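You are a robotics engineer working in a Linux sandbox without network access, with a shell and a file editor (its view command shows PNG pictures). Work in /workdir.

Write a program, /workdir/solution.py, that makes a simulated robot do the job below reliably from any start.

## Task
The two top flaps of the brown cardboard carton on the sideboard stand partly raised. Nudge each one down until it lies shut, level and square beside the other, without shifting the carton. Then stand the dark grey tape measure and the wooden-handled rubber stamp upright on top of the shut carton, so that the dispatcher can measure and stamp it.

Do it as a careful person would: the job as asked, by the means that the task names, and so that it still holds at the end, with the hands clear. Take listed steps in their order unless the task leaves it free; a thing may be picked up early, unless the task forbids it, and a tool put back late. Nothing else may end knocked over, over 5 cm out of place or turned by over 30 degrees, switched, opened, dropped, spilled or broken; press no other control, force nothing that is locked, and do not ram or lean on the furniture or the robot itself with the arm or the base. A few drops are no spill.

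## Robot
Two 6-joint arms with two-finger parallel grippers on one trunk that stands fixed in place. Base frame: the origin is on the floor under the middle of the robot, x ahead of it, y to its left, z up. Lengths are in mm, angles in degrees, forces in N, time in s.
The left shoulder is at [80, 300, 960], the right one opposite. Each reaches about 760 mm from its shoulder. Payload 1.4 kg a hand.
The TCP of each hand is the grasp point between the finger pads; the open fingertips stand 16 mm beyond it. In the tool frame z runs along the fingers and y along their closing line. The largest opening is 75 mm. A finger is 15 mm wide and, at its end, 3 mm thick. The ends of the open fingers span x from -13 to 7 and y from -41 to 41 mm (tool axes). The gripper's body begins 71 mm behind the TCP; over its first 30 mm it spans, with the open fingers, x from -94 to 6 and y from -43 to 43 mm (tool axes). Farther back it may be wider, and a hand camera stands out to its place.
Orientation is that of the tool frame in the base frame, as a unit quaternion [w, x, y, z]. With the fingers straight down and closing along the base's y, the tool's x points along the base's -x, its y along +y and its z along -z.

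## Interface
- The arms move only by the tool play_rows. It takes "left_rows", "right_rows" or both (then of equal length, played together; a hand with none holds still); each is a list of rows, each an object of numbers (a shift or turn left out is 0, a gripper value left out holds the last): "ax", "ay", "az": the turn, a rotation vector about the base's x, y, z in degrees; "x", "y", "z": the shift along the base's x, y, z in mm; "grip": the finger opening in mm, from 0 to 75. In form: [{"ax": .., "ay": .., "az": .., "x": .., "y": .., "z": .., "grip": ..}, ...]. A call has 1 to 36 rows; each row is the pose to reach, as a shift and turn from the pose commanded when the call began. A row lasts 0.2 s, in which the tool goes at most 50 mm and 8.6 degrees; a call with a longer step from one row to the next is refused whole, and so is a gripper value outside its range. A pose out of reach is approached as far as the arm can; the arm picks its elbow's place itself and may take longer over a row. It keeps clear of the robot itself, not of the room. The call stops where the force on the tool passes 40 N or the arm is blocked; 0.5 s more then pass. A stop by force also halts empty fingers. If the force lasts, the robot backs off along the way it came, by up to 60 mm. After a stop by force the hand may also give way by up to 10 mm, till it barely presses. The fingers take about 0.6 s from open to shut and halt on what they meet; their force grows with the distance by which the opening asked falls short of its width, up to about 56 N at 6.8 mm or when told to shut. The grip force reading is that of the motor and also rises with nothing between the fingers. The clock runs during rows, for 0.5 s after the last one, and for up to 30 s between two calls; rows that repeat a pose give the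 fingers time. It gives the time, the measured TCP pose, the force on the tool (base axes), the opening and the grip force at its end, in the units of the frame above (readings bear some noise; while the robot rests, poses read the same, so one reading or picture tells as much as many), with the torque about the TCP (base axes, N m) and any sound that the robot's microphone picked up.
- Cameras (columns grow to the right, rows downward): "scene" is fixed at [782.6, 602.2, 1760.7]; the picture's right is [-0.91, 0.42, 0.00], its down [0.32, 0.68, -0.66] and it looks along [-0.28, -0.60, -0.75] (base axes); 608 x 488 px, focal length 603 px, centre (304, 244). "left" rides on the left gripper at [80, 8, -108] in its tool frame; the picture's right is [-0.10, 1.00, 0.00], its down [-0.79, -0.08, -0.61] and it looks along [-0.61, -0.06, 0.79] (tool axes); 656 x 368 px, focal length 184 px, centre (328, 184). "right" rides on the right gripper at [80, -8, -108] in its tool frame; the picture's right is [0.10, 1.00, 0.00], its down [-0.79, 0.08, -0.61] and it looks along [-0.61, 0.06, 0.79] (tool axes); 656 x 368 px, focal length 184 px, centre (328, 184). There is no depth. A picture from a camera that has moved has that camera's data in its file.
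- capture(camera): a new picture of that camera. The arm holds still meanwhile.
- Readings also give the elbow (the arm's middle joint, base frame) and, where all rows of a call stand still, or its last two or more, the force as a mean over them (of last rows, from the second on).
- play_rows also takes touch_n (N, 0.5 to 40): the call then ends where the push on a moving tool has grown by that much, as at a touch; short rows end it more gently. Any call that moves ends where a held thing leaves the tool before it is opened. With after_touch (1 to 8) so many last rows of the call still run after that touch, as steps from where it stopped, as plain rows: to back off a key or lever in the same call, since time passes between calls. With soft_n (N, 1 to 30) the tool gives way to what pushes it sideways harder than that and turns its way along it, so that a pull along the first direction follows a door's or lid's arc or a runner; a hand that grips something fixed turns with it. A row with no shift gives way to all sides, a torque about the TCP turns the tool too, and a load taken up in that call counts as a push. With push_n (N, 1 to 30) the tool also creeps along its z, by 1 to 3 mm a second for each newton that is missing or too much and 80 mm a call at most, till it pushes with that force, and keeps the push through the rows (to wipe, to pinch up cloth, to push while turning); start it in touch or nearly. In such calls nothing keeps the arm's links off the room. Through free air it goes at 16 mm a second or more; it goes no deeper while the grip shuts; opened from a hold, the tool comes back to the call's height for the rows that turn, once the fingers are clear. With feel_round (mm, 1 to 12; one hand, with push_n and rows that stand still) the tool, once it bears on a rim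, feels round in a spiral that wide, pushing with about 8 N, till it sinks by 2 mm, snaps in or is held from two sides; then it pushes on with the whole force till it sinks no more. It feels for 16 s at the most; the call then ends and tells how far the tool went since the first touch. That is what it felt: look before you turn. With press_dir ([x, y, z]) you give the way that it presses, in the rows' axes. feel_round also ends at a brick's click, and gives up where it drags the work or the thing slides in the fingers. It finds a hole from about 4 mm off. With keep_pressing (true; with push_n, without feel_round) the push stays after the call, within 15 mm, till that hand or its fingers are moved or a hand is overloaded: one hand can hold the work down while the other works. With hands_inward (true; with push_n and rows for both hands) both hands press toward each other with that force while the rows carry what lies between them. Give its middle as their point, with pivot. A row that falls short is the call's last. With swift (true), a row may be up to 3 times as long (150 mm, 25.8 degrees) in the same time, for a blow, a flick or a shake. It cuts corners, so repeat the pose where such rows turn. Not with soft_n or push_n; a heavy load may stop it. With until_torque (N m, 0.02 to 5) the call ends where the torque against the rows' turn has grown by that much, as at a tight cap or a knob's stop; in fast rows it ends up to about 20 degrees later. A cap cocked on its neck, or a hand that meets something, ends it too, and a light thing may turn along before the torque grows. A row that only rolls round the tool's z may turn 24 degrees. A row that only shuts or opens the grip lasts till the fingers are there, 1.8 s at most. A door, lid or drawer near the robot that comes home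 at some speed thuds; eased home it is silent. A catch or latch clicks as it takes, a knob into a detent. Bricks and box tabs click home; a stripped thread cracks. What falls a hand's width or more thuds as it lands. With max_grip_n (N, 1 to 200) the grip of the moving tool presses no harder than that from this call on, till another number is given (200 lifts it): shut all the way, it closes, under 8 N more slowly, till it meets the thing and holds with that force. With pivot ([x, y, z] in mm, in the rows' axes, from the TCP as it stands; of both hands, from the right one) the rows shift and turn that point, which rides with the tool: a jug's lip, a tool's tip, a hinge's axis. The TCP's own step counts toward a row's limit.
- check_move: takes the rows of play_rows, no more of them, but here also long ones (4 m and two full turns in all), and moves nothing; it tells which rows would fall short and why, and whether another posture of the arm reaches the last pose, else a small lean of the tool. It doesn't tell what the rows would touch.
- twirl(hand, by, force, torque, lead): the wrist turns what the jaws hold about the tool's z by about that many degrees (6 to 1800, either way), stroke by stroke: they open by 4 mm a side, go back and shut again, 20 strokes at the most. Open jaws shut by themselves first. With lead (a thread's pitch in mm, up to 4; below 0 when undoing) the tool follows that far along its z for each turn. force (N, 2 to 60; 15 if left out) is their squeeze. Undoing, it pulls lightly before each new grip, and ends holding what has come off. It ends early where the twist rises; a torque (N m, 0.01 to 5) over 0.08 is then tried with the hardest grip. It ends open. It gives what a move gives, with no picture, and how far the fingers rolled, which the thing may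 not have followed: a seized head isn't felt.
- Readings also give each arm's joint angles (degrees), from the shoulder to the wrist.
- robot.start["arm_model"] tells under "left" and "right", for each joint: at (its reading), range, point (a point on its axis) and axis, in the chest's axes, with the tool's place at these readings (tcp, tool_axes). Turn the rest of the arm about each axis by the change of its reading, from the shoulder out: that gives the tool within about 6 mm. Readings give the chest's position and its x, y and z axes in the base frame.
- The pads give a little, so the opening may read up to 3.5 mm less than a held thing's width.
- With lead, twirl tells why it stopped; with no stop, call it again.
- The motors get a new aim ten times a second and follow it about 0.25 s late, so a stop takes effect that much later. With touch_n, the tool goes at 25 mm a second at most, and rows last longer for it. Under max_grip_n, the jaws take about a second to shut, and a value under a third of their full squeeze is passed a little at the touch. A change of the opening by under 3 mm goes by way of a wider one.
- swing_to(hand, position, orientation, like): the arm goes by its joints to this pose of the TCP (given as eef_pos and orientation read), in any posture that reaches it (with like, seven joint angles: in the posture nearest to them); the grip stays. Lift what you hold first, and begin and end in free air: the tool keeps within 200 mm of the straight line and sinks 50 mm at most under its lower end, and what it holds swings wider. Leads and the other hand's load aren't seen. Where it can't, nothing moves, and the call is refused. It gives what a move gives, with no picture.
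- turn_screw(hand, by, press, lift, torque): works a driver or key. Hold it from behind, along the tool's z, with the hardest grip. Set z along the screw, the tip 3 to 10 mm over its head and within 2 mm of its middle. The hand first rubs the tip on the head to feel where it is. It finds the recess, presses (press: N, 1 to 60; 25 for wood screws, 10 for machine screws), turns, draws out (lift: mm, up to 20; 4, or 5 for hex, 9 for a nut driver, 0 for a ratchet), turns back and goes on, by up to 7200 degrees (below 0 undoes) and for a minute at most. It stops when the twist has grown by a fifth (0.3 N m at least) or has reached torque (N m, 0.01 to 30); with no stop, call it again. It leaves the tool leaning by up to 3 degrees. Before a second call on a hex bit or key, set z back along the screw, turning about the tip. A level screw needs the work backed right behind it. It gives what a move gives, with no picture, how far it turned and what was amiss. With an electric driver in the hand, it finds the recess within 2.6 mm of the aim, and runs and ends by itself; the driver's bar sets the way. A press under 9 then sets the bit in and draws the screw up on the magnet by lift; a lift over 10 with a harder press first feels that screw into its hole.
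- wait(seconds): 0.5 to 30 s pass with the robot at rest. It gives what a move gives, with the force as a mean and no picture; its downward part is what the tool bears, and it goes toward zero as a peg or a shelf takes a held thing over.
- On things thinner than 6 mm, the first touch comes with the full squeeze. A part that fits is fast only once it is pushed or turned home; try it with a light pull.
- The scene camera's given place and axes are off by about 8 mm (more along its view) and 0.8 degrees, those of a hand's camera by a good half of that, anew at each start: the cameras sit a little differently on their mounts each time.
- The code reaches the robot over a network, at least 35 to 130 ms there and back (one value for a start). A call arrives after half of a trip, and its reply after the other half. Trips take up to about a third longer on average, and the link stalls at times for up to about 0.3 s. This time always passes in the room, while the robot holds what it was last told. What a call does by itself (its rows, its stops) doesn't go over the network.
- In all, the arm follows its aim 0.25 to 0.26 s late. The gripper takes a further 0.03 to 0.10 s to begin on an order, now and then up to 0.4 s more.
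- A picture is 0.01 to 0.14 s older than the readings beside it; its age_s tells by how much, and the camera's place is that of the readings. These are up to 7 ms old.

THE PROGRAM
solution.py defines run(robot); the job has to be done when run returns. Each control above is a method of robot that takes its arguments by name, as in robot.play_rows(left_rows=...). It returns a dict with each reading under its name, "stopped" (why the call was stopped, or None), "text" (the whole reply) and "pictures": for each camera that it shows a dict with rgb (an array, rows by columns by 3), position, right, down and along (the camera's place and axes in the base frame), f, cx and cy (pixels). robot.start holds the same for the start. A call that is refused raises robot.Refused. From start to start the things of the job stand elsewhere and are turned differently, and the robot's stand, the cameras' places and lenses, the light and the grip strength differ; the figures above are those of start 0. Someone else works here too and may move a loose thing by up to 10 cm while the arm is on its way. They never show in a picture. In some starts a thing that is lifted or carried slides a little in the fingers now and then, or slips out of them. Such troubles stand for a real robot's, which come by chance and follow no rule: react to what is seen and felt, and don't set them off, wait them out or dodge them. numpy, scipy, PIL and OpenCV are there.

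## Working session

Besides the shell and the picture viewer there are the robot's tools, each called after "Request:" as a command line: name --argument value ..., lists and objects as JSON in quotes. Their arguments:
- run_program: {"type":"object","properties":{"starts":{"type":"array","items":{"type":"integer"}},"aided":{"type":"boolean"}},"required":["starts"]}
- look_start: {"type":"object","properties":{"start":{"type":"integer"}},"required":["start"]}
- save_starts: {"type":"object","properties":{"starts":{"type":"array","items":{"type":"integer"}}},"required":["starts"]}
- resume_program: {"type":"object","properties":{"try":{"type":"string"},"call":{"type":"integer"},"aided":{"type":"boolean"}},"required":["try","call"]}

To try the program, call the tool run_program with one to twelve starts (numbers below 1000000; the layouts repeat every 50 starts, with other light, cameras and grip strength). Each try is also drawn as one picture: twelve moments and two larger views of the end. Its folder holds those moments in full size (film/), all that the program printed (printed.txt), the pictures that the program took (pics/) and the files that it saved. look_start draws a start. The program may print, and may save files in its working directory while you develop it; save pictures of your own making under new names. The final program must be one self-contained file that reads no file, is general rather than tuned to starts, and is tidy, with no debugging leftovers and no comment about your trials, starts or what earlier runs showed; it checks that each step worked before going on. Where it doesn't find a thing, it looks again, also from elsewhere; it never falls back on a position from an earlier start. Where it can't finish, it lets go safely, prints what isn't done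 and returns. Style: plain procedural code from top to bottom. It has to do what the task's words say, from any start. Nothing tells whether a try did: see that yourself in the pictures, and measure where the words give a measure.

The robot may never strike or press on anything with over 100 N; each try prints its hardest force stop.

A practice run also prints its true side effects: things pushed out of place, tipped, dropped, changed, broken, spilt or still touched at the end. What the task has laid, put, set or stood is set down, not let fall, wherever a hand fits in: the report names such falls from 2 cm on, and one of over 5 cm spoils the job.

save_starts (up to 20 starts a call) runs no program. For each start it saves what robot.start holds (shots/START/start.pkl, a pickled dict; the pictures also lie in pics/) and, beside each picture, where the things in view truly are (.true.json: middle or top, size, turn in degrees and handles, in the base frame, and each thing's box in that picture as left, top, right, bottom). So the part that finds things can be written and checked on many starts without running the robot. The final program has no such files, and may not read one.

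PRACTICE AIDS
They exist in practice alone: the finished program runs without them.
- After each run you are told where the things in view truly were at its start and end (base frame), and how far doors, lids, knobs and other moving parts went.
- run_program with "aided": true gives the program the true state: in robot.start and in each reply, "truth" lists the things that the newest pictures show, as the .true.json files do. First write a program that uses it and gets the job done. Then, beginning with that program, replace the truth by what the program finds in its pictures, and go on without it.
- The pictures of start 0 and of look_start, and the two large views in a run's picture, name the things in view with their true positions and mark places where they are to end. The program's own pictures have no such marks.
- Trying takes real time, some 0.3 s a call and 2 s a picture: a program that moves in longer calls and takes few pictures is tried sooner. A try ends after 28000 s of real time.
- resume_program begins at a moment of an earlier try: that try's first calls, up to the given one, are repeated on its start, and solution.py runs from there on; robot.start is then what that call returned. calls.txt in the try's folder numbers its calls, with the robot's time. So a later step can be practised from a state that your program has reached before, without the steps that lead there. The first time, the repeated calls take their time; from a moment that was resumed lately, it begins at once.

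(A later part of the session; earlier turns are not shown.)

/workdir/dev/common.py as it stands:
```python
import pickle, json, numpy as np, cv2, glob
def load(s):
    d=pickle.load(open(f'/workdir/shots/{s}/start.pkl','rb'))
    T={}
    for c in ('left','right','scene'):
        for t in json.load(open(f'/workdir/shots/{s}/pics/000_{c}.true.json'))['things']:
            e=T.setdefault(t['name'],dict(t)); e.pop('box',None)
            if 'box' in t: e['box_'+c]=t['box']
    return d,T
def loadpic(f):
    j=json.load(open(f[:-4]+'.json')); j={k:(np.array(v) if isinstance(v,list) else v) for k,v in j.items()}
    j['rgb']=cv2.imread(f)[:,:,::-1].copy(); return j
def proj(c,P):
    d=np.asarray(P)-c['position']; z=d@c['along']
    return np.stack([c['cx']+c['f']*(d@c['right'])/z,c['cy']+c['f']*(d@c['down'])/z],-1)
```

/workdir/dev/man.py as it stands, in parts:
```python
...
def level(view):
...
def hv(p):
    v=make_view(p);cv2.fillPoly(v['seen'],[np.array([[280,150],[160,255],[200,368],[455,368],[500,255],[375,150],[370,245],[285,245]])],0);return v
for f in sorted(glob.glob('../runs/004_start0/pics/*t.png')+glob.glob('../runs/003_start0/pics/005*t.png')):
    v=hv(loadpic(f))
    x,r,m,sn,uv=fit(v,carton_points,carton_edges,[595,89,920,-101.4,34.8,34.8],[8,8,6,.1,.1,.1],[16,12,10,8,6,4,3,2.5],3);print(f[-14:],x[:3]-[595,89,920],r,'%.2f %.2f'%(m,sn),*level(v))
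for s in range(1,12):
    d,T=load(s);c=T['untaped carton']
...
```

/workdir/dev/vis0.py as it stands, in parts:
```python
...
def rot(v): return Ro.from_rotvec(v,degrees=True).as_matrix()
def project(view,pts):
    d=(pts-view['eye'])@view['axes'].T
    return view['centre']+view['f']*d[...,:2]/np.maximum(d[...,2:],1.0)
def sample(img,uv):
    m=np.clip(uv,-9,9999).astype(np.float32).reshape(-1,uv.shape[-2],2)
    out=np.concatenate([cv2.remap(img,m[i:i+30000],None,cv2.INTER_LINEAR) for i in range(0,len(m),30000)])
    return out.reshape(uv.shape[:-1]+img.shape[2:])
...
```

View /workdir/dev/g.png

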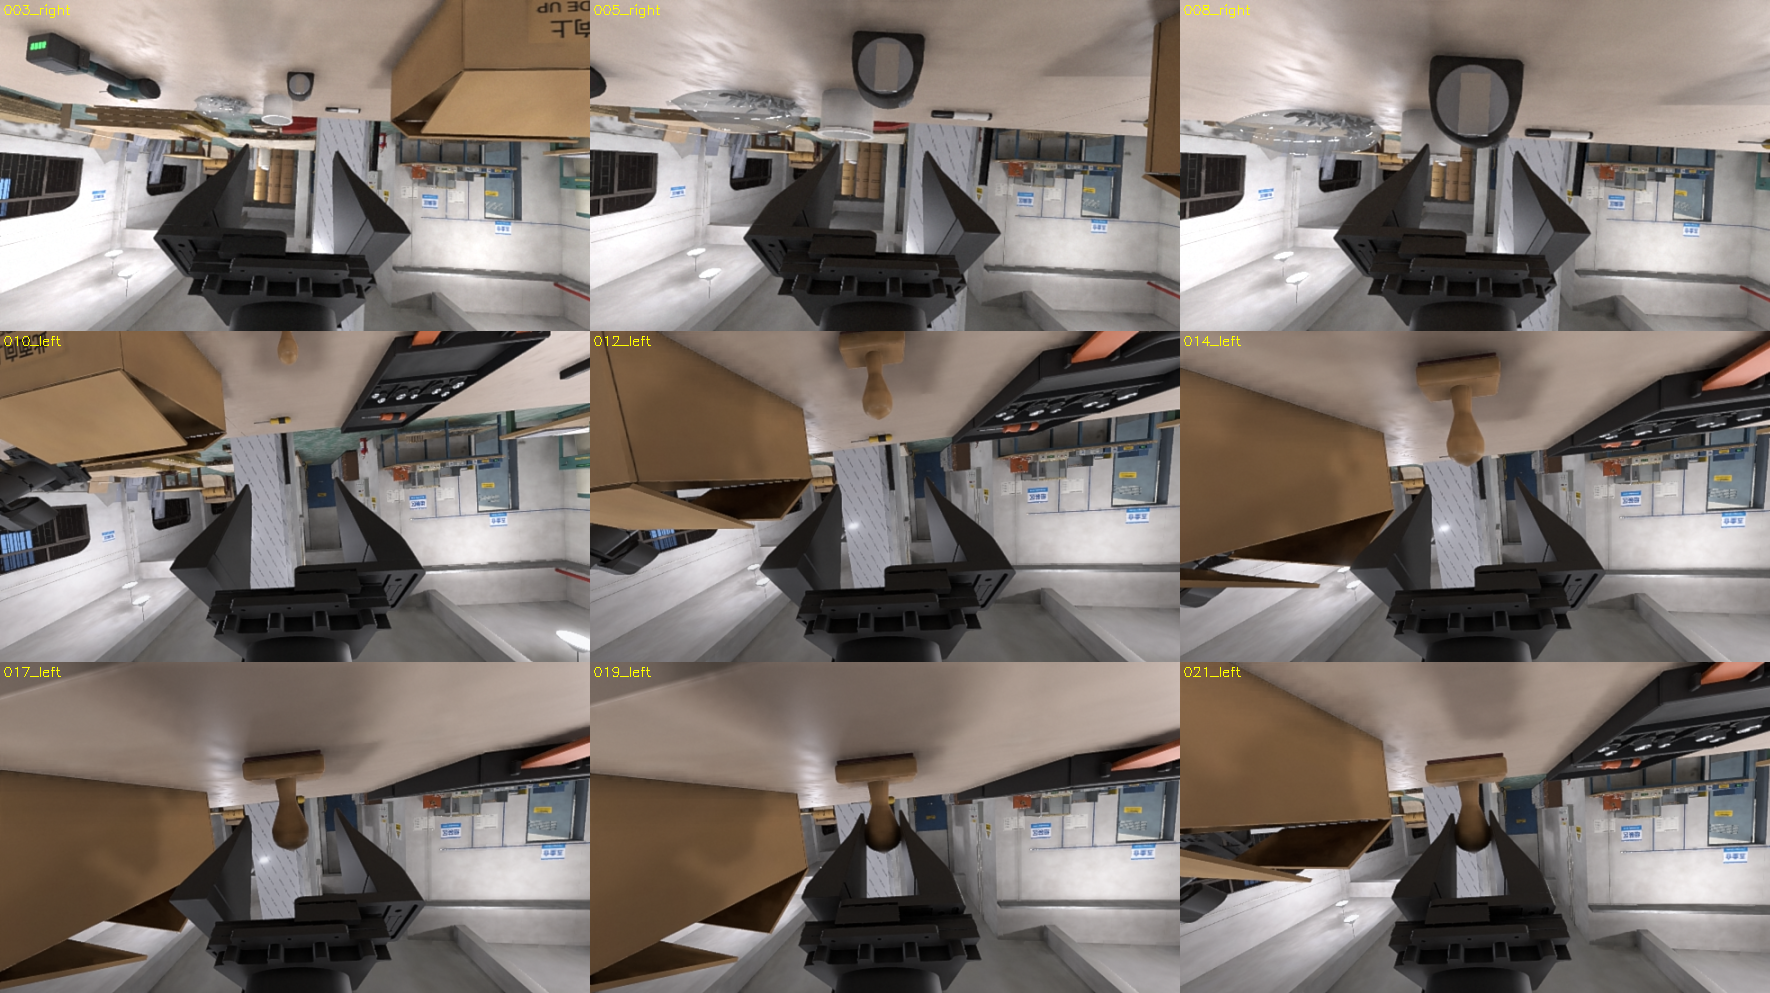

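```bash
cd /workdir/dev && sed -i 's/^for f in sorted/if __name__!="__main__": glob.glob=lambda *a,g=glob.glob:[]\nfor f in sorted/; s/^for s in range(1,12)/for s in range(0)/' man.py && cat > rect.py <<'E'
from man import *
out=[]
for f,c,yaw,off in (('005_start2/pics/008_right',[681,-323,920],91,13),('005_start2/pics/017_left',[497,333,920],84,0),('005_start2/pics/017_left',[497,333,920],84,16),('004_start0/pics/036_left',[528,357,920],87,31)):
    v=hv(loadpic('../runs/'+f+'.png'));r,_=level(v);R=rot(r)
    piv=v['eye']+v['axes'][2]*134
    v['eye']=piv+R@(v['eye']-piv);v['axes']=v['axes']@R.T
    h,u=np.mgrid[90:-10:-.25,-50:50:.25]
    P=np.stack([u,0*u+off,h],-1)@rot([0,0,yaw]).T+c
    im=np.clip(sample(v['rgb'],project(v,P))[:,:,::-1]*1.4,0,255).astype(np.uint8).copy()
    im[::40,::2]=(0,255,0);im[::2,::40]=(0,255,0);out.append(im);print(r)
cv2.imwrite('g.png',np.hstack(out))
E
python3 rect.py
```

```text
[ 1.5  1.7 -2.8]
[-0.2 -2.9  0.4]
[-0.2 -2.9  0.4]
[-0.9  1.2 -0. ]
```

View /workdir/dev/g.png

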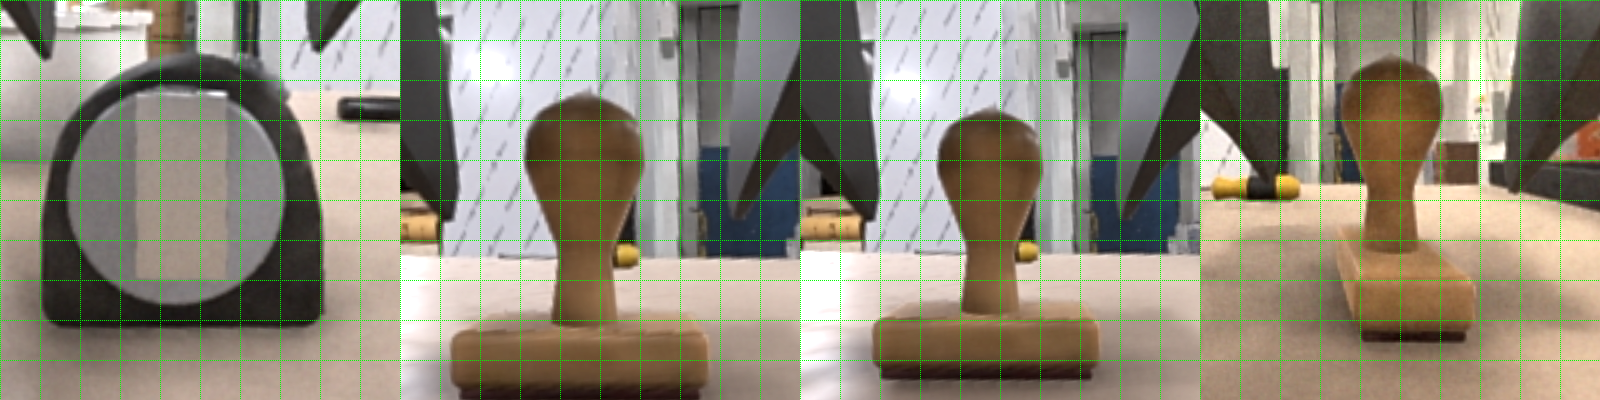

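```bash
cd /workdir/dev && cat > avg.py <<'E'
from vis0 import *
from common import *
np.set_printoptions(precision=2,suppress=True,linewidth=170)
out=[]
for h in('left','right'):
    A=[];M=[]
    for s in range(40):
        d,T=load(s);p=d['pictures'][h];A.append(p['rgb'])
        w,x,y,z=d[h+'_orientation'];R=Ro.from_quat([x,y,z,w]).as_matrix()
        M.append(np.r_[(p['position']-d[h+'_eef_pos'])@R,p['right']@R,p['down']@R,p['along']@R,p['f']])
    M=np.array(M);print(M.mean(0),M.std(0));m=M.mean(0)
    v={'eye':m[:3],'axes':m[3:12].reshape(3,3),'f':m[12],'centre':np.array([327.5,183.5])}
    for im in (np.median(A,0),A[2]):
        im=cv2.resize((255*(im[140:300,150:500,::-1]/255)**.6).astype(np.uint8),None,fx=2.5,fy=2.5,interpolation=cv2.INTER_CUBIC)
        for s in(1,-1):
            for P in ([3,37.5,16],[-3,37.5,16],[6,37.5,0],[6,37.5,-30],[6,37.5,-60],[6,62,-60],[-13,37.5,0],[-50,37.5,-60]):
                q=(project(v,np.array(P)*[1,s,1])-[150,140]+.5)*2.5-.5;cv2.circle(im,tuple(q.round().astype(int)),2,(0,0,255),-1)
        out.append(im)
cv2.imwrite('g.png',np.vstack([np.hstack(out[:2]),np.hstack(out[2:])]))
E
python3 avg.py
```

```text
[  79.83    7.86 -108.14   -0.1     1.      0.     -0.79   -0.08   -0.61   -0.61   -0.06    0.79  184.4 ] [0.41 0.25 0.24 0.   0.   0.   0.   0.   0.   0.   0.   0.   0.  ]
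[  79.82   -7.94 -108.61    0.1     1.      0.     -0.79    0.08   -0.61   -0.61    0.06    0.79  184.4 ] [0.6  0.61 0.2  0.   0.   0.   0.   0.   0.   0.   0.   0.   0.  ]
```

View /workdir/dev/g.png

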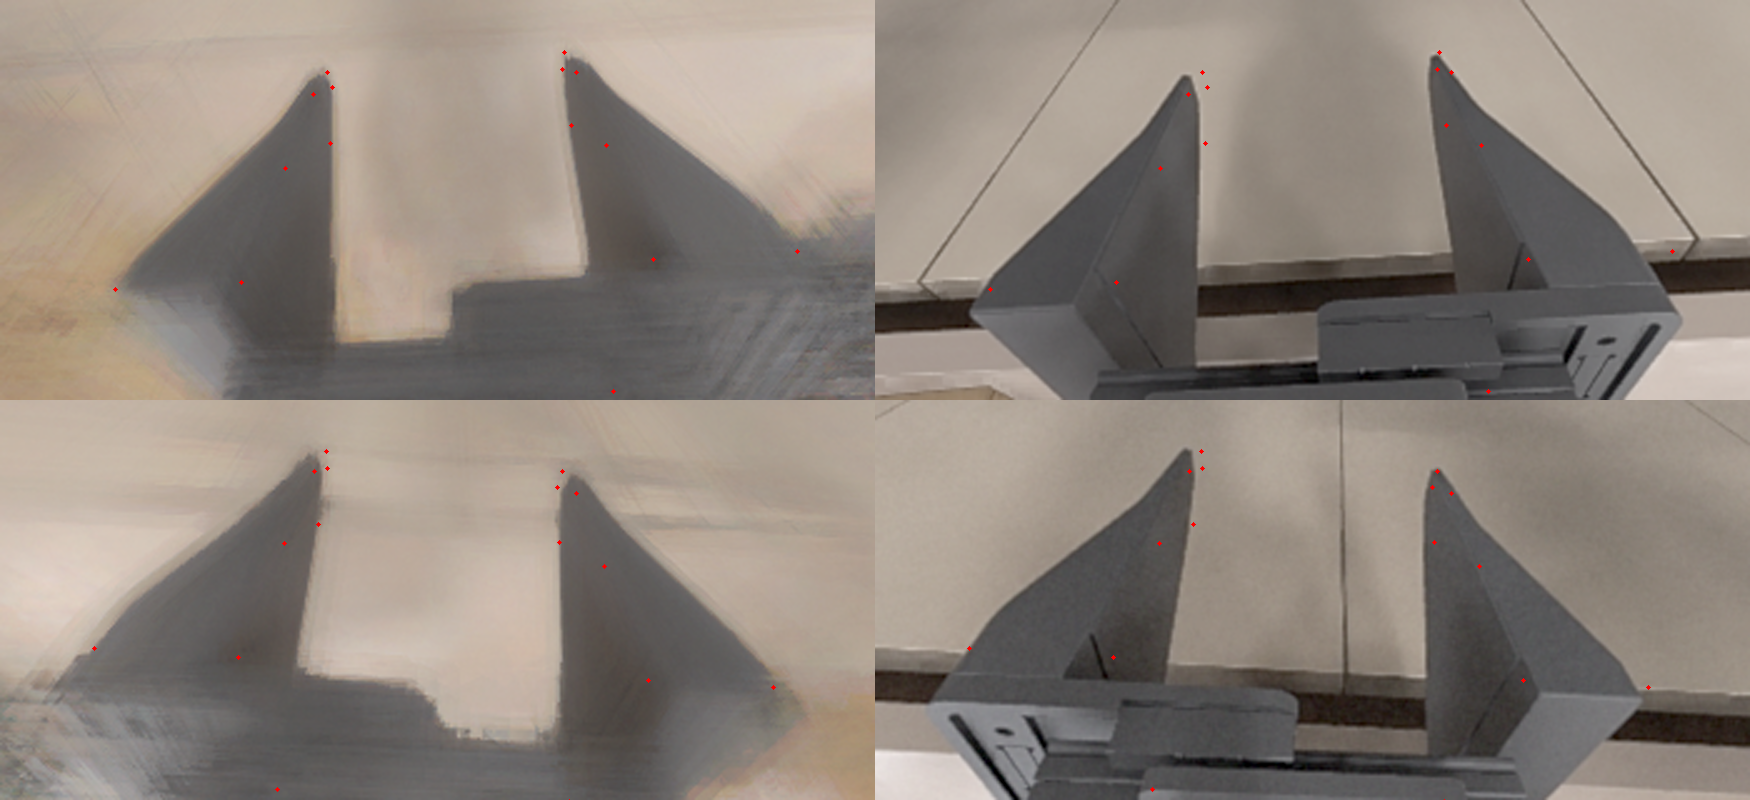

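```bash
mkdir -p /workdir/src && cd /workdir/src && cat > a_geom.py <<'E'
"""Shut the carton's two flaps, then stand the tape measure and the stamp on it.

Lengths are in mm and angles in degrees, in the base frame unless stated.
A carton is [x, y, z, yaw, flap angle, flap angle]; a thing is
[x, y, z, yaw, lean about its length, lean about its width]. In both, x, y, z
is the middle of the foot.
"""
import cv2
import numpy as np
from scipy.spatial.transform import Rotation

UP = np.array([0.0, 0.0, 1.0])
TABLE = 920.0
HALF_LENGTH, HALF_WIDTH, HINGE_HEIGHT, CARTON_HEIGHT, FLAP = 140.0, 100.0, 127.5, 130.0, 99.5
TAPE, STAMP = "tape measure", "rubber stamp"

SIDE = {"left": 1.0, "right": -1.0}
UPPER_ARM, FOREARM, FOREARM_BEND, WRIST = 264.0, 252.2, 13.76, 74.0
WRIST_TO_TCP = np.array([44.0, 0.0, 166.3])
JOINT_LOW = np.array([-100.0, -60.0, 27.0, -87.0, 4.0, -116.0])
JOINT_HIGH = np.array([100.0, 110.0, 165.0, 87.0, 176.0, 116.0])
WIDE = 75.0


# ---------------------------------------------------------------- geometry

def rot(vector):
    return Rotation.from_rotvec(vector, degrees=True).as_matrix()


def rotvec(matrix):
    return Rotation.from_matrix(matrix).as_rotvec(degrees=True)


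def length(vectors):
    return np.linalg.norm(vectors, axis=-1)


def wrap(angle, period=360.0):
    return (angle + period / 2) % period - period / 2


def grid(*values):
    """All combinations of the values, one flat array for each."""
    return [a.ravel() for a in np.meshgrid(*values, indexing="ij")]


def attitude(heading, tilt, roll=0.0):
    """Tool axes with the fingers tilted from straight down toward a heading."""
    angles = np.stack(np.broadcast_arrays(heading, 180.0 - tilt, roll), -1)
    return Rotation.from_euler("ZYZ", angles, degrees=True).as_matrix()


def arm_base(hand):
    return np.array([60.0, 300.0 * SIDE[hand], 960.0])


def bearing(hand, point):
    way = point - arm_base(hand)
    return np.degrees(np.arctan2(way[..., 1], way[..., 0]))


def inverse(hand, position, axes):
    """Joint angles (elbow up) for tool poses; too far a pose gives a straight elbow."""
    wrist = position - axes @ WRIST_TO_TCP - arm_base(hand)
    swing = np.arctan2(wrist[..., 1], wrist[..., 0])
    out = np.stack([np.cos(swing), np.sin(swing), 0 * swing], -1)
    x, z = axes[..., 0] + 0 * out, axes[..., 2] + 0 * out
    pitch = np.arctan2((z * out).sum(-1), z[..., 2]) % (2 * np.pi)
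    yaw = np.arcsin(np.clip((z * np.cross(UP, out)).sum(-1), -1, 1))
    x0 = out * np.cos(pitch)[..., None] - UP * np.sin(pitch)[..., None]
    roll = np.arctan2((x * np.cross(z, x0)).sum(-1), (x * x0).sum(-1))
    r = length(wrist[..., :2]) - 20 - WRIST * np.sin(pitch)
    h = wrist[..., 2] - WRIST * np.cos(pitch)
    bend = np.arccos(np.clip((r * r + h * h - UPPER_ARM ** 2 - FOREARM ** 2) / (2 * UPPER_ARM * FOREARM), -1, 1))
    lean = np.arctan2(r, h) - np.arctan2(FOREARM * np.sin(bend), UPPER_ARM + FOREARM * np.cos(bend))
    elbow = bend + np.radians(FOREARM_BEND)
    return np.degrees(np.stack([swing, lean, elbow, pitch - lean - elbow, np.pi / 2 + yaw, roll], -1))


def forward(hand, joints):
    """Tool position, tool axes, elbow and wrist for joint angles."""
    swing, lean, elbow, pitch, yaw, roll = np.moveaxis(np.radians(joints), -1, 0)
    out = np.stack([np.cos(swing), np.sin(swing), 0 * swing], -1)

    def link(size, angle):
        return size * (out * np.sin(angle)[..., None] + UP * np.cos(angle)[..., None])

    elbow_at = arm_base(hand) + 20 * out + link(UPPER_ARM, lean)
    wrist_at = elbow_at + link(FOREARM, lean + elbow - np.radians(FOREARM_BEND))
    turn = Rotation.from_euler("ZYX", np.stack([swing, lean + elbow + pitch, np.pi / 2 - yaw], -1))
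    axes = (turn * Rotation.from_rotvec(roll[..., None] * UP)).as_matrix()
    return wrist_at + link(WRIST, lean + elbow + pitch) + axes @ WRIST_TO_TCP, axes, elbow_at, wrist_at


def joint_room(joints):
    return np.minimum(joints - JOINT_LOW, JOINT_HIGH - joints).min(-1)


def hand_balls(hand, opening):
    """Spheres (x, y, z, radius; tool axes) that cover fingers, gripper and camera stalk."""
    y, side = opening / 2, SIDE[hand]
    half = np.array([(0, y + 1, 13, 4), (-3, y + 1, -5, 8), (-6, y + 3, -30, 11), (-6, y + 11, -60, 13),
                     (-45, y + 4, -62, 13), (-10, 28, -86, 18), (-45, 28, -86, 18), (-80, 28, -86, 18)])
    rest = [(-44, 0, -118, 36), (-44, 0, -166, 42), (20, 2 * side, -125, 13), (50, 5 * side, -117, 13),
            (80, 8 * side, -108, 16)]
    return np.vstack([half, half * [1, -1, 1, 1], rest])


def arm_balls(hand, joints, balls):
    """Centres and radii of the spheres that ride on the tool, followed by those of the arm."""
    position, axes, elbow, wrist = forward(hand, joints)
    centres = position[..., None, :] + balls[:, :3] @ np.swapaxes(axes, -1, -2)
    links = [elbow + t * (wrist - elbow) for t in np.linspace(0, 1, 7)]
    links += [elbow + t * (arm_base(hand) - elbow) for t in (0.2, 0.4, 0.6)]
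    return np.concatenate([centres, np.stack(links, -2)], -2), np.r_[balls[:, 3], [42.0] * len(links)]


def gaps(centres, radii, boxes):
    """Each sphere's distance from the sideboard's top and from boxes (middle, axes, half size)."""
    gap = np.hypot(np.maximum(280 - centres[..., 0], 0), np.maximum(centres[..., 2] - TABLE, 0))
    for middle, axes, half in boxes:
        over = abs((centres - middle) @ axes) - half
        gap = np.minimum(gap, length(np.maximum(over, 0)) + np.minimum(over.max(-1), 0))
    return gap - radii


def clearance(hand, joints, balls, boxes):
    return gaps(*arm_balls(hand, joints, balls), boxes).min(-1)


# ---------------------------------------------------------------- shapes

CARTON_FACES = [(0, 1, 2), (6, 7, 8), (0, 6, 2), (1, 7, 3), (2, 3, 4), (8, 9, 10), (2, 3, 8)]
CARTON_EDGES = [(0, 1), (2, 3), (4, 5), (0, 2), (1, 3), (2, 4), (3, 5), (6, 7), (8, 9), (10, 11),
                (6, 8), (7, 9), (8, 10), (9, 11), (0, 6), (1, 7), (2, 8), (3, 9)]


def on_carton(carton, along, across, height):
    return np.stack(np.broadcast_arrays(along, across, height), -1) @ rot(carton[3] * UP).T + carton[:3]


def carton_corners(carton):
    """For each long side: the two ends of its foot, of its hinge and of its flap's free edge."""
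    corners = []
    for side, angle in zip((1, -1), np.radians(carton[4:6])):
        for across, height in ((HALF_WIDTH, 0), (HALF_WIDTH, HINGE_HEIGHT),
                               (HALF_WIDTH - FLAP * np.cos(angle), HINGE_HEIGHT + FLAP * np.sin(angle))):
            corners += [(HALF_LENGTH, side * across, height), (-HALF_LENGTH, side * across, height)]
    return on_carton(carton, *np.transpose(corners))


def carton_boxes(carton):
    """The body and the two flaps as boxes."""
    axes, corners = rot(carton[3] * UP), carton_corners(carton)
    boxes = [(carton[:3] + UP * CARTON_HEIGHT / 2, axes, np.array([HALF_LENGTH, HALF_WIDTH, CARTON_HEIGHT / 2]))]
    for flap, angle in ((corners[2:6], -carton[4]), (corners[8:12], carton[5])):
        boxes.append((flap.mean(0), axes @ rot([angle, 0, 0]), np.array([HALF_LENGTH, FLAP / 2, 2.0])))
    return boxes


def tape_parts():
    outline = [(32, 0), (35, 3.5), (35, 28), (33.5, 39), (30.5, 48), (24.5, 56), (16, 62), (6, 65)]
    case = [(a * x, y, z) for x, z in outline for a in (1, -1) for y in (13.5, -13.5)]
    discs = [(26 * np.cos(a), y, 32.5 + 26 * np.sin(a)) for a in np.arange(12) * np.pi / 6 for y in (15, -15)]
    return [np.array(case + discs)]


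def stamp_parts():
    def turned(profile):
        return np.array([(r * np.cos(a), r * np.sin(a), z) for r, z in profile for a in np.arange(14) * np.pi / 7])

    block = [(a * x, b * y, z) for a in (1, -1) for b in (1, -1)
             for x, y, z in ((29.5, 14.5, 3), (31, 14.5, 5), (29.5, 16, 5), (31, 14.5, 16.5), (29.5, 16, 16.5),
                             (29, 14, 18.5))]
    knob = turned([(7.6, 39), (14, 54), (15.5, 62), (14, 69), (9.5, 74.5), (2, 77.5)])
    return [np.array(block), knob, turned([(8.5, 18), (7.4, 40)])]


PARTS = {TAPE: tape_parts(), STAMP: stamp_parts()}


def thing_axes(thing):
    return Rotation.from_euler("ZXY", thing[3:6], degrees=True).as_matrix()


def thing_points(name, thing):
    return np.vstack(PARTS[name]) @ thing_axes(thing).T + thing[:3]


def thing_boxes(name, thing):
    axes = thing_axes(thing)
    return [(thing[:3] + axes @ (part.max(0) + part.min(0)) / 2, axes, np.ptp(part, axis=0) / 2)
            for part in PARTS[name]]


E
cat > b_vision.py <<'E'
# ---------------------------------------------------------------- vision

def project(view, points):
    local = (points - view["eye"]) @ view["axes"].T
    return view["centre"] + view["f"] * local[..., :2] / np.maximum(local[..., 2:], 1.0)


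def depth_of(view, points):
    return (points - view["eye"]) @ view["axes"][2]


def rays(view, pixels):
    flat = (pixels - view["centre"]) / view["f"]
    return np.concatenate([flat, np.ones_like(flat[..., :1])], -1) @ view["axes"]


def sample(image, pixels):
    """Interpolated image values; zero outside the picture."""
    spots = np.clip(pixels, -9, 9999).astype(np.float32).reshape(-1, pixels.shape[-2], 2)
    values = [cv2.remap(image, spots[i:i + 30000], None, cv2.INTER_LINEAR) for i in range(0, len(spots), 30000)]
    return np.concatenate(values).reshape(pixels.shape[:-1] + image.shape[2:])


def read_pose(reading, hand):
    w, x, y, z = reading[hand + "_orientation"]
    return np.array(reading[hand + "_eef_pos"], float), Rotation.from_quat([x, y, z, w]).as_matrix()


def free_of_robot(view, camera, reading):
    """1 where the picture shows the room and 0 where it shows an arm."""
    free = np.ones(view["rgb"].shape[:2], np.float32)
    for hand in SIDE:
        position, axes = read_pose(reading, hand)
        y = reading[hand + "_opening"] / 2
        if hand == camera:
            finger = np.array([(5, y - 2, 19), (5, y + 6, 19), (-14, y - 2, 3), (8, y + 27, -55), (8, y + 28, -70),
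                               (8, y, -75), (-66, y - 2, -62)])
            body = np.array([(x, b * 50, z) for x, z in ((7, -56), (-70, -60), (7, -120)) for b in (1, -1)])
            for part in (finger, finger * [1, -1, 1], body):
                outline = cv2.convexHull(project(view, position + part @ axes.T).round().astype(np.int32))
                cv2.fillConvexPoly(free, outline, 0)
            continue
        centres, radii = arm_balls(hand, inverse(hand, position, axes), hand_balls(hand, 2 * y))
        for pixel, depth, radius in zip(project(view, centres), depth_of(view, centres), radii):
            if depth > 100:
                cv2.circle(free, (int(pixel[0]), int(pixel[1])), int((radius + 16) * view["f"] / depth), 0, -1)
    return free


def plumb(view):
    """The small turn of a camera that makes the room's straight lines upright, level and square."""
    lines = cv2.createLineSegmentDetector().detect(cv2.cvtColor(view["rgb"], cv2.COLOR_RGB2GRAY))[0]
    turn = np.zeros(3)
    if lines is None:
        return turn
    lines = lines.reshape(-1, 2, 2)
    size = length(lines[:, 0] - lines[:, 1])
    worth = np.minimum(size, 120) / 40 * (size > 14) * (sample(view["free"], lines).min(1) > 0.99)
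    normals = np.cross(rays(view, lines[:, 0]), rays(view, lines[:, 1]))
    normals /= length(normals)[:, None]
    for tolerance in (5, 4, 3, 2, 1.5, 1, 1, 0.7, 0.7, 0.7):
        turned = normals @ rot(turn).T
        direction = np.eye(3)[abs(turned).argmin(1)]
        miss, slope = np.degrees((turned * direction).sum(1)), np.cross(turned, direction)
        weighted = slope.T * worth / (1 + (miss / tolerance) ** 2) ** 2
        turn -= np.linalg.solve(weighted @ slope + np.eye(3) / 16, weighted @ miss + turn / 16)
    return turn


def turn_view(view, turn):
    view["eye"] = view["pivot"] + turn @ (view["eye"] - view["pivot"])
    view["axes"] = view["axes"] @ turn.T


def box_depth(view, boxes, grow):
    """For each pixel, the depth at which its ray enters a box (very far where it meets none)."""
    rows, columns = view["free"].shape
    sight = rays(view, np.dstack(np.meshgrid(np.arange(0, columns, 2) + 0.5, np.arange(0, rows, 2) + 0.5)))
    depth = np.full(sight.shape[:2], 1e4)
    for middle, axes, half in boxes:
        origin, way = (view["eye"] - middle) @ axes, sight @ axes + 1e-9
        a, b = (-half - grow - origin) / way, (half + grow - origin) / way
        near, far = np.minimum(a, b).max(-1), np.maximum(a, b).min(-1)
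        depth = np.where((near < far) & (near > 0), np.minimum(near, depth), depth)
    return cv2.resize(depth.astype(np.float32), (columns, rows), interpolation=cv2.INTER_NEAREST)


def make_view(camera, reading, carton):
    """A picture with its camera, and its brightness and two hues relative to the sideboard's top."""
    picture = reading["pictures"][camera]
    view = {"rgb": np.ascontiguousarray(picture["rgb"], np.uint8), "eye": np.array(picture["position"], float),
            "axes": np.array([picture["right"], picture["down"], picture["along"]], float),
            "f": picture["f"], "centre": np.array([picture["cx"], picture["cy"]]) - 0.5}
    view["free"] = free_of_robot(view, camera, reading)
    view["pivot"] = view["eye"]
    if camera in SIDE:
        view["pivot"] = read_pose(reading, camera)[0]
        view["skew"] = rot(plumb(view))
        turn_view(view, view["skew"])
    red, green, blue = cv2.split(np.log(cv2.GaussianBlur(view["rgb"].astype(np.float32), (0, 0), 0.7) + 8))
    colour = np.dstack([(red + green + blue) / 3, red - green, green - blue])
    bare = view["free"] if carton is None else view["free"] * (box_depth(view, carton_boxes(carton), 15) > 9e3)
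    pixels = project(view, np.stack(grid(np.arange(440.0, 790, 10), np.arange(-450.0, 450, 10), TABLE), -1))
    top = sample(colour, pixels)[sample(bare, pixels) > 0.99]
    if len(top) < 60:
        top = colour[view["free"] > 0][::50]
    view["colour"] = colour - np.median(top, 0)
    return view


def ramp(value, low, high):
    return np.clip((value - low) / (high - low), 0, 1)


def likeness(view, name):
    """How much each pixel looks like dark grey plastic (tape measure) or else like wood or card."""
    light, red, yellow = cv2.split(view["colour"])
    if name == TAPE:
        return ramp(-light, 0.3, 0.6) * ramp(-red - yellow, -0.08, 0.0)
    return ramp(red + yellow, 0.12, 0.24) * (yellow > 0.08) * (yellow < 0.55) * (red > 0.02) * (red < 0.42)


def carton_outline(view, corners):
    """Points on the carton's visible edges, each as two corners and a share between them."""
    rows = []
    for a, b in CARTON_EDGES:
        count = int(length(corners[a] - corners[b]) / 7)
        rows += [(a, b, (k + 0.5) / count) for k in range(count)]
    a, b, share = (np.array(column) for column in zip(*rows))
    sight = corners[a] + share[:, None] * (corners[b] - corners[a]) - view["eye"]
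    shown = sight @ view["axes"][2] > 20
    for origin, i, j in CARTON_FACES:
        u, v = corners[i] - corners[origin], corners[j] - corners[origin]
        normal = np.cross(u, v)
        reach = (corners[origin] - view["eye"]) @ normal / (sight @ normal + 1e-9)
        hit = view["eye"] + reach[:, None] * sight - corners[origin]
        inside = (abs(hit @ u / (u @ u) - 0.5) < 0.5) & (abs(hit @ v / (v @ v) - 0.5) < 0.5)
        shown &= ~(inside & (reach > 0) & (reach < 0.995))
    return a[shown], b[shown], share[shown]


def thing_outline(view, name, points):
    """Points round a thing's silhouette, in the same form as those of the carton."""
    pixels = project(view, points).astype(np.float32)
    starts = np.cumsum([0] + [len(part) for part in PARTS[name]])
    hulls = [i + cv2.convexHull(pixels[i:j], returnPoints=False).ravel() for i, j in zip(starts, starts[1:])]
    rows = []
    for hull in hulls:
        after = np.roll(hull, -1)
        run = np.r_[0, np.cumsum(length(pixels[after] - pixels[hull]))]
        place = np.interp(np.arange(0, run[-1], max(1.5, run[-1] / 70)), run, np.arange(len(run)))
        for k, share in zip(place.astype(int) % len(hull), place % 1):
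            spot = (pixels[hull[k]] + share * (pixels[after[k]] - pixels[hull[k]])).tolist()
            if all(other is hull or cv2.pointPolygonTest(pixels[other], spot, True) < -0.5 for other in hulls):
                rows.append((hull[k], after[k], share))
    return [np.array(column) for column in zip(*rows)] if rows else [np.zeros(0)] * 3


def fit_edges(view, model, outline, guess, spread, ranges, turn_spread, inner, outer):
    """Draw a model's outline onto the picture's edges.

    The camera may turn a little too. An edge counts as far as the maps inner and outer allow on its two
    sides. Returns the parameters, the camera's turn and the share of the outline in view that lies on edges.
    """
    prior = np.r_[guess, 0.0, 0.0, 0.0]
    state, stiffness = prior.copy(), np.r_[spread, [turn_spread] * 3] ** -2.0

    def points(values):
        return (model(values[:-3]) - view["pivot"]) @ rot(values[-3:]) + view["pivot"]

    def trace(values, a, b, share):
        corners = points(values)
        return project(view, corners[a] + share[:, None] * (corners[b] - corners[a]))

    for reach in ranges:
        a, b, share = outline(points(state))
        if len(a) < 10:
            return prior[:-3], np.zeros(3), 0.0
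        pixels = trace(state, a, b, share)
        tangent = trace(state, a, b, share + 0.01) - pixels
        tangent = (tangent / (length(tangent)[:, None] + 1e-9))[:, None]
        normal = tangent[..., ::-1] * [1, -1]
        offsets = np.arange(-reach, reach + 0.01, 0.25)
        line = pixels[:, None] + offsets[:, None] * normal
        step = sum(sample(view["colour"], line + k * tangent + normal)
                   - sample(view["colour"], line + k * tangent - normal) for k in (-1.5, 0, 1.5))
        edge = length(step * [1, 1.5, 1.5]) / 3
        peak = np.pad(edge[:, 1:-1] * (edge[:, 1:-1] >= np.maximum(edge[:, 2:], edge[:, :-2])), ((0, 0), (1, 1)))
        strength = peak ** 2 / (peak ** 2 + 0.07 ** 2)
        strength *= sample(inner, line - 2 * normal) * sample(outer, line + 2 * normal)
        best = np.argmax(strength * np.exp(-0.85 * (offsets / reach) ** 2), 1)
        shown = sample(view["free"], pixels) > 0.99
        miss, weight = offsets[best], strength[np.arange(len(best)), best] * shown
        slope = np.stack([((trace(state + e, a, b, share) - pixels) * normal[:, 0]).sum(1) / 0.1
                          for e in 0.1 * np.eye(len(state))], 1)
        change = np.zeros(len(state))
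        for _ in range(6):
            weighted = slope.T * weight / (1 + ((miss - slope @ change) / (0.35 * reach)) ** 2) ** 2 / 2
            change = np.linalg.solve(weighted @ slope + np.diag(stiffness),
                                     weighted @ miss + (prior - state) * stiffness)
        state += change
    match = (weight * np.exp(-0.25 * (miss - slope @ change) ** 2)).sum() / max(shown.sum(), 0.3 * len(a))
    return state[:-3], state[-3:], match


def fit_carton(view, guess, spread, turn_spread=0.4, ranges=(12, 9, 6, 4, 3, 3)):
    return fit_edges(view, carton_corners, lambda corners: carton_outline(view, corners), guess, spread, ranges,
                     turn_spread, view["free"], view["free"])


def rims(view, spots, points):
    """For a convex body put at each spot, its outermost pixels in 16 directions."""
    pixels = project(view, spots[:, None] + points).astype(np.float32)
    angles = np.arange(16, dtype=np.float32) * np.pi / 8
    return np.take_along_axis(pixels, (pixels @ np.stack([np.cos(angles), np.sin(angles)])).argmax(1)[..., None], 1)


def fit_flaps(view, carton, spread):
    """Fit the carton from several angles of each flap and keep the best fit."""
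    best = fit_carton(view, carton, spread)
    for flap in (4, 5):
        for angle in (0, 12, 25, 40, 60):
            guess = np.r_[carton[:4], best[0][4:]]
            guess[flap] = angle
            best = max(best, fit_carton(view, guess, spread), key=lambda fit: fit[2])
    return best


def search_carton(view, flaps):
    """Look for the carton all over the sideboard; gives the same as fit_edges."""
    card = (cv2.GaussianBlur(likeness(view, "carton"), (0, 0), 3) - 0.5) * view["free"]
    spots = np.stack(grid(np.arange(350.0, 830, 15), np.arange(-300.0, 301, 15), TABLE), -1)
    guesses = []
    for yaw in range(0, 180, 10):
        rim = rims(view, spots, carton_corners(np.r_[0, 0, 0, yaw, flaps]))
        side = np.roll(rim, -1, 1) - rim
        size = length(side) + 1e-6
        out = 6 * side[..., ::-1] * [1, -1] / size[..., None]
        step = sum(sample(card, rim + t * side - out) - sample(card, rim + t * side + out)
                   for t in (0.1, 0.3, 0.5, 0.7, 0.9))
        score = (step * size).sum(1) / size.sum(1)
        guesses.append((score.max(), [*spots[score.argmax()], yaw, *flaps]))
    fits = [fit_carton(view, guess, [50, 50, 6, 20, 8, 8], ranges=(14, 12, 9, 6, 4, 3))
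            for _, guess in sorted(guesses, reverse=True)[:4]]
    return fit_flaps(view, max(fits, key=lambda fit: fit[2])[0], [50, 50, 6, 20, 10, 10])


def silhouette_score(view, name, maps, spots, axes):
    """For a thing at each spot: its colour just inside its outline less that just outside, 1 at best."""
    score = 0.0
    for part in PARTS[name][:2]:
        rim = rims(view, spots, part @ axes.T)
        rim = np.concatenate([rim, (rim + np.roll(rim, 1, 1)) / 2], 1)
        centre = spots + axes @ part.mean(0)
        middle, depth = project(view, centre)[:, None], depth_of(view, centre)[:, None]
        out = (rim - middle) / (length(rim - middle)[..., None] + 1e-6) * view["f"] / np.maximum(depth, 50)[..., None]
        for pixels, sign in ((rim - 4.5 * out, 1), (rim + 7 * out, -1)):
            shown = (sample(maps["depth"], pixels) > depth - 15) & (depth > 60)
            score += sign * (sample(maps["vote"], pixels) * shown).mean(1)
    return score / len(PARTS[name][:2])


def thing_maps(view, name, carton):
    """The maps by which a thing is told from its ground; the carton has the stamp's colour and a dark inside."""
    like, depth = likeness(view, name), box_depth(view, carton_boxes(carton), 4)
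    vague = (depth < 9e3) * like * (name == STAMP or max(carton[4:]) > 8)
    return {"depth": depth, "vote": ((like - 0.5) * (1 - vague) * view["free"]).astype(np.float32),
            "inner": ((0.15 + 0.85 * like) * view["free"]).astype(np.float32),
            "outer": ((1 - 0.9 * like + 0.6 * vague) * view["free"]).astype(np.float32)}


def fit_thing(view, name, maps, guess, spread, ranges):
    thing, _, match = fit_edges(view, lambda values: thing_points(name, values),
                                lambda points: thing_outline(view, name, points), guess, spread, ranges, 0.01,
                                maps["inner"], maps["outer"])
    return thing, match


def search_thing(view, name, carton, spots):
    """The upright pose, near one of the spots, that fits best, and how well (0 to 1)."""
    maps = thing_maps(view, name, carton)
    guesses = []
    for yaw in range(0, 180, 20):
        score = silhouette_score(view, name, maps, spots, rot(yaw * UP))
        guesses.append((score.max(), [*spots[score.argmax()], yaw, 0, 0]))
    fits = []
    for _, guess in sorted(guesses, reverse=True)[:6]:
        reach = np.clip(8 * view["f"] / max(depth_of(view, np.array(guess[:3])), 50), 4, 10)
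        thing, match = fit_thing(view, name, maps, guess, [15, 15, 6, 25, 1, 1], (reach, reach, 0.7 * reach, 3, 3))
        score = silhouette_score(view, name, maps, thing[None, :3], thing_axes(thing))[0]
        fits.append((thing, (match + score) / 2))
    return max(fits, key=lambda fit: fit[1])


def spots_near(point, reach, step, heights=(-8.0, 0.0, 8.0)):
    offsets = np.arange(-reach, reach + 1.0, step)
    return point[:3] + np.stack(grid(offsets, offsets, heights), -1)


def table_spots(carton):
    """Places on the sideboard, beside the carton, that an arm can reach."""
    spots = np.stack(grid(np.arange(310.0, 820, 9), np.arange(-560.0, 561, 9), TABLE), -1)
    reach = np.minimum(*(length(spots - arm_base(hand)) for hand in SIDE))
    return spots[(reach < 770) & (gaps(spots + 40 * UP, 0, carton_boxes(carton)[:1]) > 5)]


E
cd ../dev && cat > lib.py <<'E'
import glob as _g
for _f in sorted(_g.glob('/workdir/src/[a-d]_*.py')): exec(compile(open(_f).read(),_f,'exec'))
from common import load,loadpic
np.set_printoptions(precision=1,suppress=True,linewidth=170)
def draw(view,name,x,sc=1,im=None,col=(0,255,0)):
    if im is None: im=cv2.resize(view['rgb'][:,:,::-1],None,fx=sc,fy=sc,interpolation=cv2.INTER_CUBIC)
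    if name=='carton': V=carton_corners(x);a,b,t=carton_outline(view,V)
    else: V=thing_points(name,x);a,b,t=thing_outline(view,name,V)
    for p in project(view,V[a]+t[:,None]*(V[b]-V[a])): cv2.circle(im,tuple(np.clip((p+.5)*sc-.5,-99,9999).round().astype(int).tolist()),0 if sc<2 else 1,col,-1)
    return im
E
cat > t1.py <<'E'
from lib import *
import time,sys
q=np.array([20,30,60,40,120,50.]);p,R,_,_=forward('left',q);print(inverse('left',p,R))
for s in range(40):
    d,T=load(s);t0=time.time();v=make_view('scene',d,None)
    x,r,m=search_carton(v,[30,30]);turn_view(v,rot(r));v['eye']=v['eye']+UP*(TABLE-x[2]);x[2]=TABLE
    c=T['untaped carton'];off=x[:2]-c['centre'][:2]
    o=f'{s} {off} {x[4:]} {m:.2f}'
    for n in(TAPE,STAMP):
        t,sc=search_thing(v,n,x,table_spots(x))
        sp=table_spots(x);_,sc2=search_thing(v,n,x,sp[length(sp-t[:3])>90])
        o+=f' | {np.r_[t[:2]-T[n]["centre"][:2]-off,t[2]-920,wrap(t[3]-T[n]["yaw"],180)]} {sc:.2f} ({sc2:.2f})'
    print(o,'%.1f'%(time.time()-t0))
E
python3 t1.py
```

```text
[ 20.  30.  60.  40. 120.  50.]
0 [4.6 4.7] [33.  32.9] 0.86 | [ 13.5   5.5   1.8 -39.7] 0.38 (0.35) | [-0.2 -5.2 -4.8 -0.9] 0.70 (0.16) 3.6
1 [-0.2  3.5] [32.5 32.8] 0.82 | [ 4.9  5.7 -0.7 61.6] 0.69 (0.45) | [-3.5 -1.4 -3.1  1.4] 0.74 (0.24) 3.5
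2 [-8.  -1.3] [32.7 33.2] 0.86 | [ 3.1 -5.4 -0.1 -6.5] 0.59 (0.59) | [  0.8 -14.    0.7  13.4] 0.42 (0.19) 3.3
3 [-15.4  -9.3] [33. 33.] 0.83 | [-0.5  2.6 -0.5 -0.5] 0.57 (0.38) | [-1.2 -5.3 -1.7 -7.7] 0.57 (0.25) 2.9
4 [-0.6  0.9] [33.3 33.1] 0.81 | [ 0.7  1.7 -1.5  1.6] 0.72 (0.44) | [ 0.3 -1.2 -3.1  2.9] 0.75 (0.21) 2.8
5 [7.8 0.7] [33.3 32.8] 0.78 | [ 1.4  2.3 -0.6  0.8] 0.59 (0.45) | [-0.6 -2.2 -4.7  5.7] 0.63 (0.16) 2.9
6 [ 2.4 -3.2] [33.8 31.3] 0.85 | [ 0.2  1.  -1.2  0.1] 0.67 (0.48) | [ 0.5 -0.2 -3.9 -0.7] 0.76 (0.26) 2.8
7 [9.9 3.2] [34.3 32.7] 0.81 | [-0.5  0.4  1.7  5.3] 0.57 (0.55) | [ 2.9 -1.7 -2.  -4.9] 0.72 (0.24) 2.7
8 [ 11.  -20.3] [33.2 33.3] 0.89 | [ 224.7 -108.1    0.2  -51.6] 0.55 (0.49) | [-0.7 -2.2 -0.6  4.4] 0.81 (0.17) 2.8
9 [ -7.2 -14.6] [32.  33.6] 0.81 | [ 7.3  7.3  0.6 41.5] 0.55 (0.39) | [-3.5  1.  -3.7 -2. ] 0.80 (0.24) 3.4
10 [-0.7  9.8] [33.4 33.6] 0.81 | [ 4.7  5.   0.3 40.5] 0.64 (0.28) | [-1.6 -1.  -1.8 10.4] 0.69 (0.18) 3.0
11 [ 12.  -11.3] [33.1 32.4] 0.86 | [ 4.1 -0.8 -0.3 36.3] 0.67 (0.54) | [ 6.5 -2.7 -0.3 -0.2] 0.74 (0.24) 2.8
12 [ -0.4 -16.3] [33.  33.8] 0.86 | [ 0.3  0.5 -1.2 -0.9] 0.68 (0.42) | [-2.6  0.5 -4.6  0.8] 0.69 (0.15) 2.7
13 [14.2  8.1] [33.3 33. ] 0.85 | [-0.1  1.6  0.1  2.5] 0.52 (0.35) | [ 5.5 -4.7  0.5  2.3] 0.78 (0.22) 2.7
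14 [ 0.5 12.2] [33.4 33.7] 0.85 | [-112.3 -140.8    1.9   -0.3] 0.73 (0.58) | [-1.9 -3.8 -2.8  3.8] 0.80 (0.13) 2.7
15 [ 4.5 -5. ] [32.8 33.4] 0.87 | [-3.8  1.   0.8  1.9] 0.67 (0.52) | [ 7.4 -8.7  0.9 -4.8] 0.48 (0.20) 2.9
16 [-3.8  5.4] [33.2 33. ] 0.87 | [-0.3  7.   0.8 -5.5] 0.58 (0.56) | [ 0.1 -0.5 -2.3 -4. ] 0.70 (0.15) 3.0
17 [3.5 4.1] [33.5 33.4] 0.79 | [ 4.6  1.5 -0.8 14. ] 0.72 (0.49) | [-0.7 -1.8 -2.7 -1.3] 0.69 (0.20) 2.9
18 [-8.2 13.3] [33.6 32.9] 0.90 | [-1.7  7.6 -1.6  5.9] 0.92 (0.73) | [-0.8 -0.3 -0.1 -1.8] 0.80 (0.14) 2.8
19 [ 3.8 -4.7] [32.8 34. ] 0.87 | [ 0.4  0.1  1.5 -0.2] 0.77 (0.27) | [ 1.5 -5.4 -3.  -5.4] 0.71 (0.20) 2.6
20 [ 10.2 -11.1] [33.1 32.9] 0.84 | [ 2.1  2.9  2.3 -6.4] 0.56 (0.29) | [ 4.7 -3.8 -3.1 -1.8] 0.72 (0.19) 2.7
21 [ 18.  -11.4] [33.3 32.8] 0.89 | [1.1 3.  0.2 0.2] 0.69 (0.49) | [-1.6 -0.3 -3.  -3.9] 0.69 (0.21) 2.7
22 [16.   0.9] [33.5 32.9] 0.83 | [ 4.   3.8  0.1 50.7] 0.60 (0.43) | [ 0.1 -1.8 -1.4 -5.1] 0.67 (0.16) 2.9
23 [-6.4  2.4] [31.5 34.4] 0.82 | [-2.2  2.2  0.3 -1.2] 0.59 (0.54) | [  1.5 -10.8  -2.6  -6.9] 0.50 (0.21) 2.7
24 [-6.3 -0.1] [33.  32.7] 0.85 | [-135.8  604.4    0.7    6.5] 0.79 (0.61) | [ 2.1 -2.  -3.5 -2. ] 0.71 (0.25) 2.9
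25 [  2.7 -19.4] [33.8 32.6] 0.80 | [ 1.8  0.  -1.5 -3.1] 0.78 (0.43) | [ 0.4 -2.5 -2.4  3. ] 0.74 (0.30) 3.1
26 [-9.5  6.2] [33.1 33.4] 0.83 | [ 3.7  3.  -0.2  3.8] 0.61 (0.27) | [ 0.9 -2.  -2.9  2.5] 0.83 (0.21) 3.4
27 [3.7 1.6] [33.3 33. ] 0.84 | [-1.2  3.7 -1.3  0.5] 0.71 (0.45) | [-1.1 -3.5 -2.8 -1.1] 0.61 (0.24) 3.5
28 [ 7.7 12.9] [34.  33.3] 0.87 | [-2.2  2.6 -0.6  1.5] 0.63 (0.44) | [ 3.8 -1.  -3.2 -0.7] 0.74 (0.22) 3.3
29 [ 9.1 -8.8] [33.5 33.3] 0.90 | [1.5 2.3 1.1 0.6] 0.73 (0.48) | [ 1.9 -5.4 -1.5  5.9] 0.74 (0.16) 3.1
30 [22.4  5.5] [33.4 32.8] 0.85 | [ 7.8  5.1 -0.2  0.8] 0.58 (0.41) | [ 3.6 -2.9 -1.3 -1.7] 0.73 (0.23) 3.2
31 [-6.7 -6.5] [33.1 33.1] 0.81 | [-0.7 -0.5 -2.  -4.3] 0.57 (0.45) | [ 1.7 -1.8 -3.6  0.6] 0.62 (0.20) 3.2
32 [-11.  -16.2] [33.9 33.4] 0.83 | [2.4 0.4 1.3 2.2] 0.76 (0.41) | [-5.8 -7.3 -1.8 -0.7] 0.65 (0.29) 3.1
33 [-0.3 13.8] [33.4 33.5] 0.83 | [ 2.7  9.  -0.1 44.9] 0.59 (0.40) | [ 2.1 -0.5 -2.8  0.3] 0.71 (0.18) 3.3
34 [-3.2 12.2] [33.9 32.8] 0.87 | [ 1.3  4.  -0.2  0. ] 0.65 (0.40) | [-0.4 -0.1 -4.2 -4.9] 0.78 (0.13) 3.3
35 [26.5  5.7] [33.  33.1] 0.83 | [-0.9  7.1 -0.3  9.7] 0.55 (0.49) | [ 4.9 -0.9 -3.7  4.2] 0.64 (0.23) 3.2
36 [14.3  1.3] [34.2 33.1] 0.90 | [  9.2   3.2  -0.1 -16.8] 0.59 (0.53) | [-0.2 -2.3 -1.   3.7] 0.77 (0.14) 3.4
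37 [2.2 3.9] [33.6 32.6] 0.84 | [ 2.   1.3 -0.8  0.1] 0.78 (0.39) | [ 1.6 -1.9 -0.4 -0. ] 0.85 (0.23) 3.2
38 [-22.6  -5.8] [32.7 33.8] 0.85 | [ 6.4  1.   0.1 -6.2] 0.55 (0.44) | [-4.7  0.4 -1.9 -3.4] 0.77 (0.23) 3.5
39 [12.3 -0.9] [32.8 33.3] 0.86 | [  9.7   6.8   1.  -37. ] 0.64 (0.57) | [-1.9 -1.  -0.9  3. ] 0.75 (0.17) 3.2
```

```bash
cd /workdir/dev && cat > t2.py <<'E'
from lib import *
rows=[[],[],[],[],[]]
for s in (0,1,2,8,9,13,14,22,24,33):
    d,T=load(s);v=make_view('scene',d,None);b=T[TAPE]['box_scene']
    l,r,y=cv2.split(v['colour']);g=lambda a:np.dstack([np.clip(a*255,0,255).astype(np.uint8)]*3)
    for R,im in zip(rows,(v['rgb'][:,:,::-1].copy(),g(1+l),g(.6+(r+y)*3),g(likeness(v,TAPE)),g(ramp(-l-3.5*(r+y),.3,.6)))):
        R.append(cv2.resize(cv2.getRectSubPix(im,(80,80),((b[0]+b[2])/2,(b[1]+b[3])/2)),None,fx=2,fy=2))
cv2.imwrite('g.png',np.vstack([np.hstack(R) for R in rows]))
E
python3 t2.py
```

```text
(no output)
```

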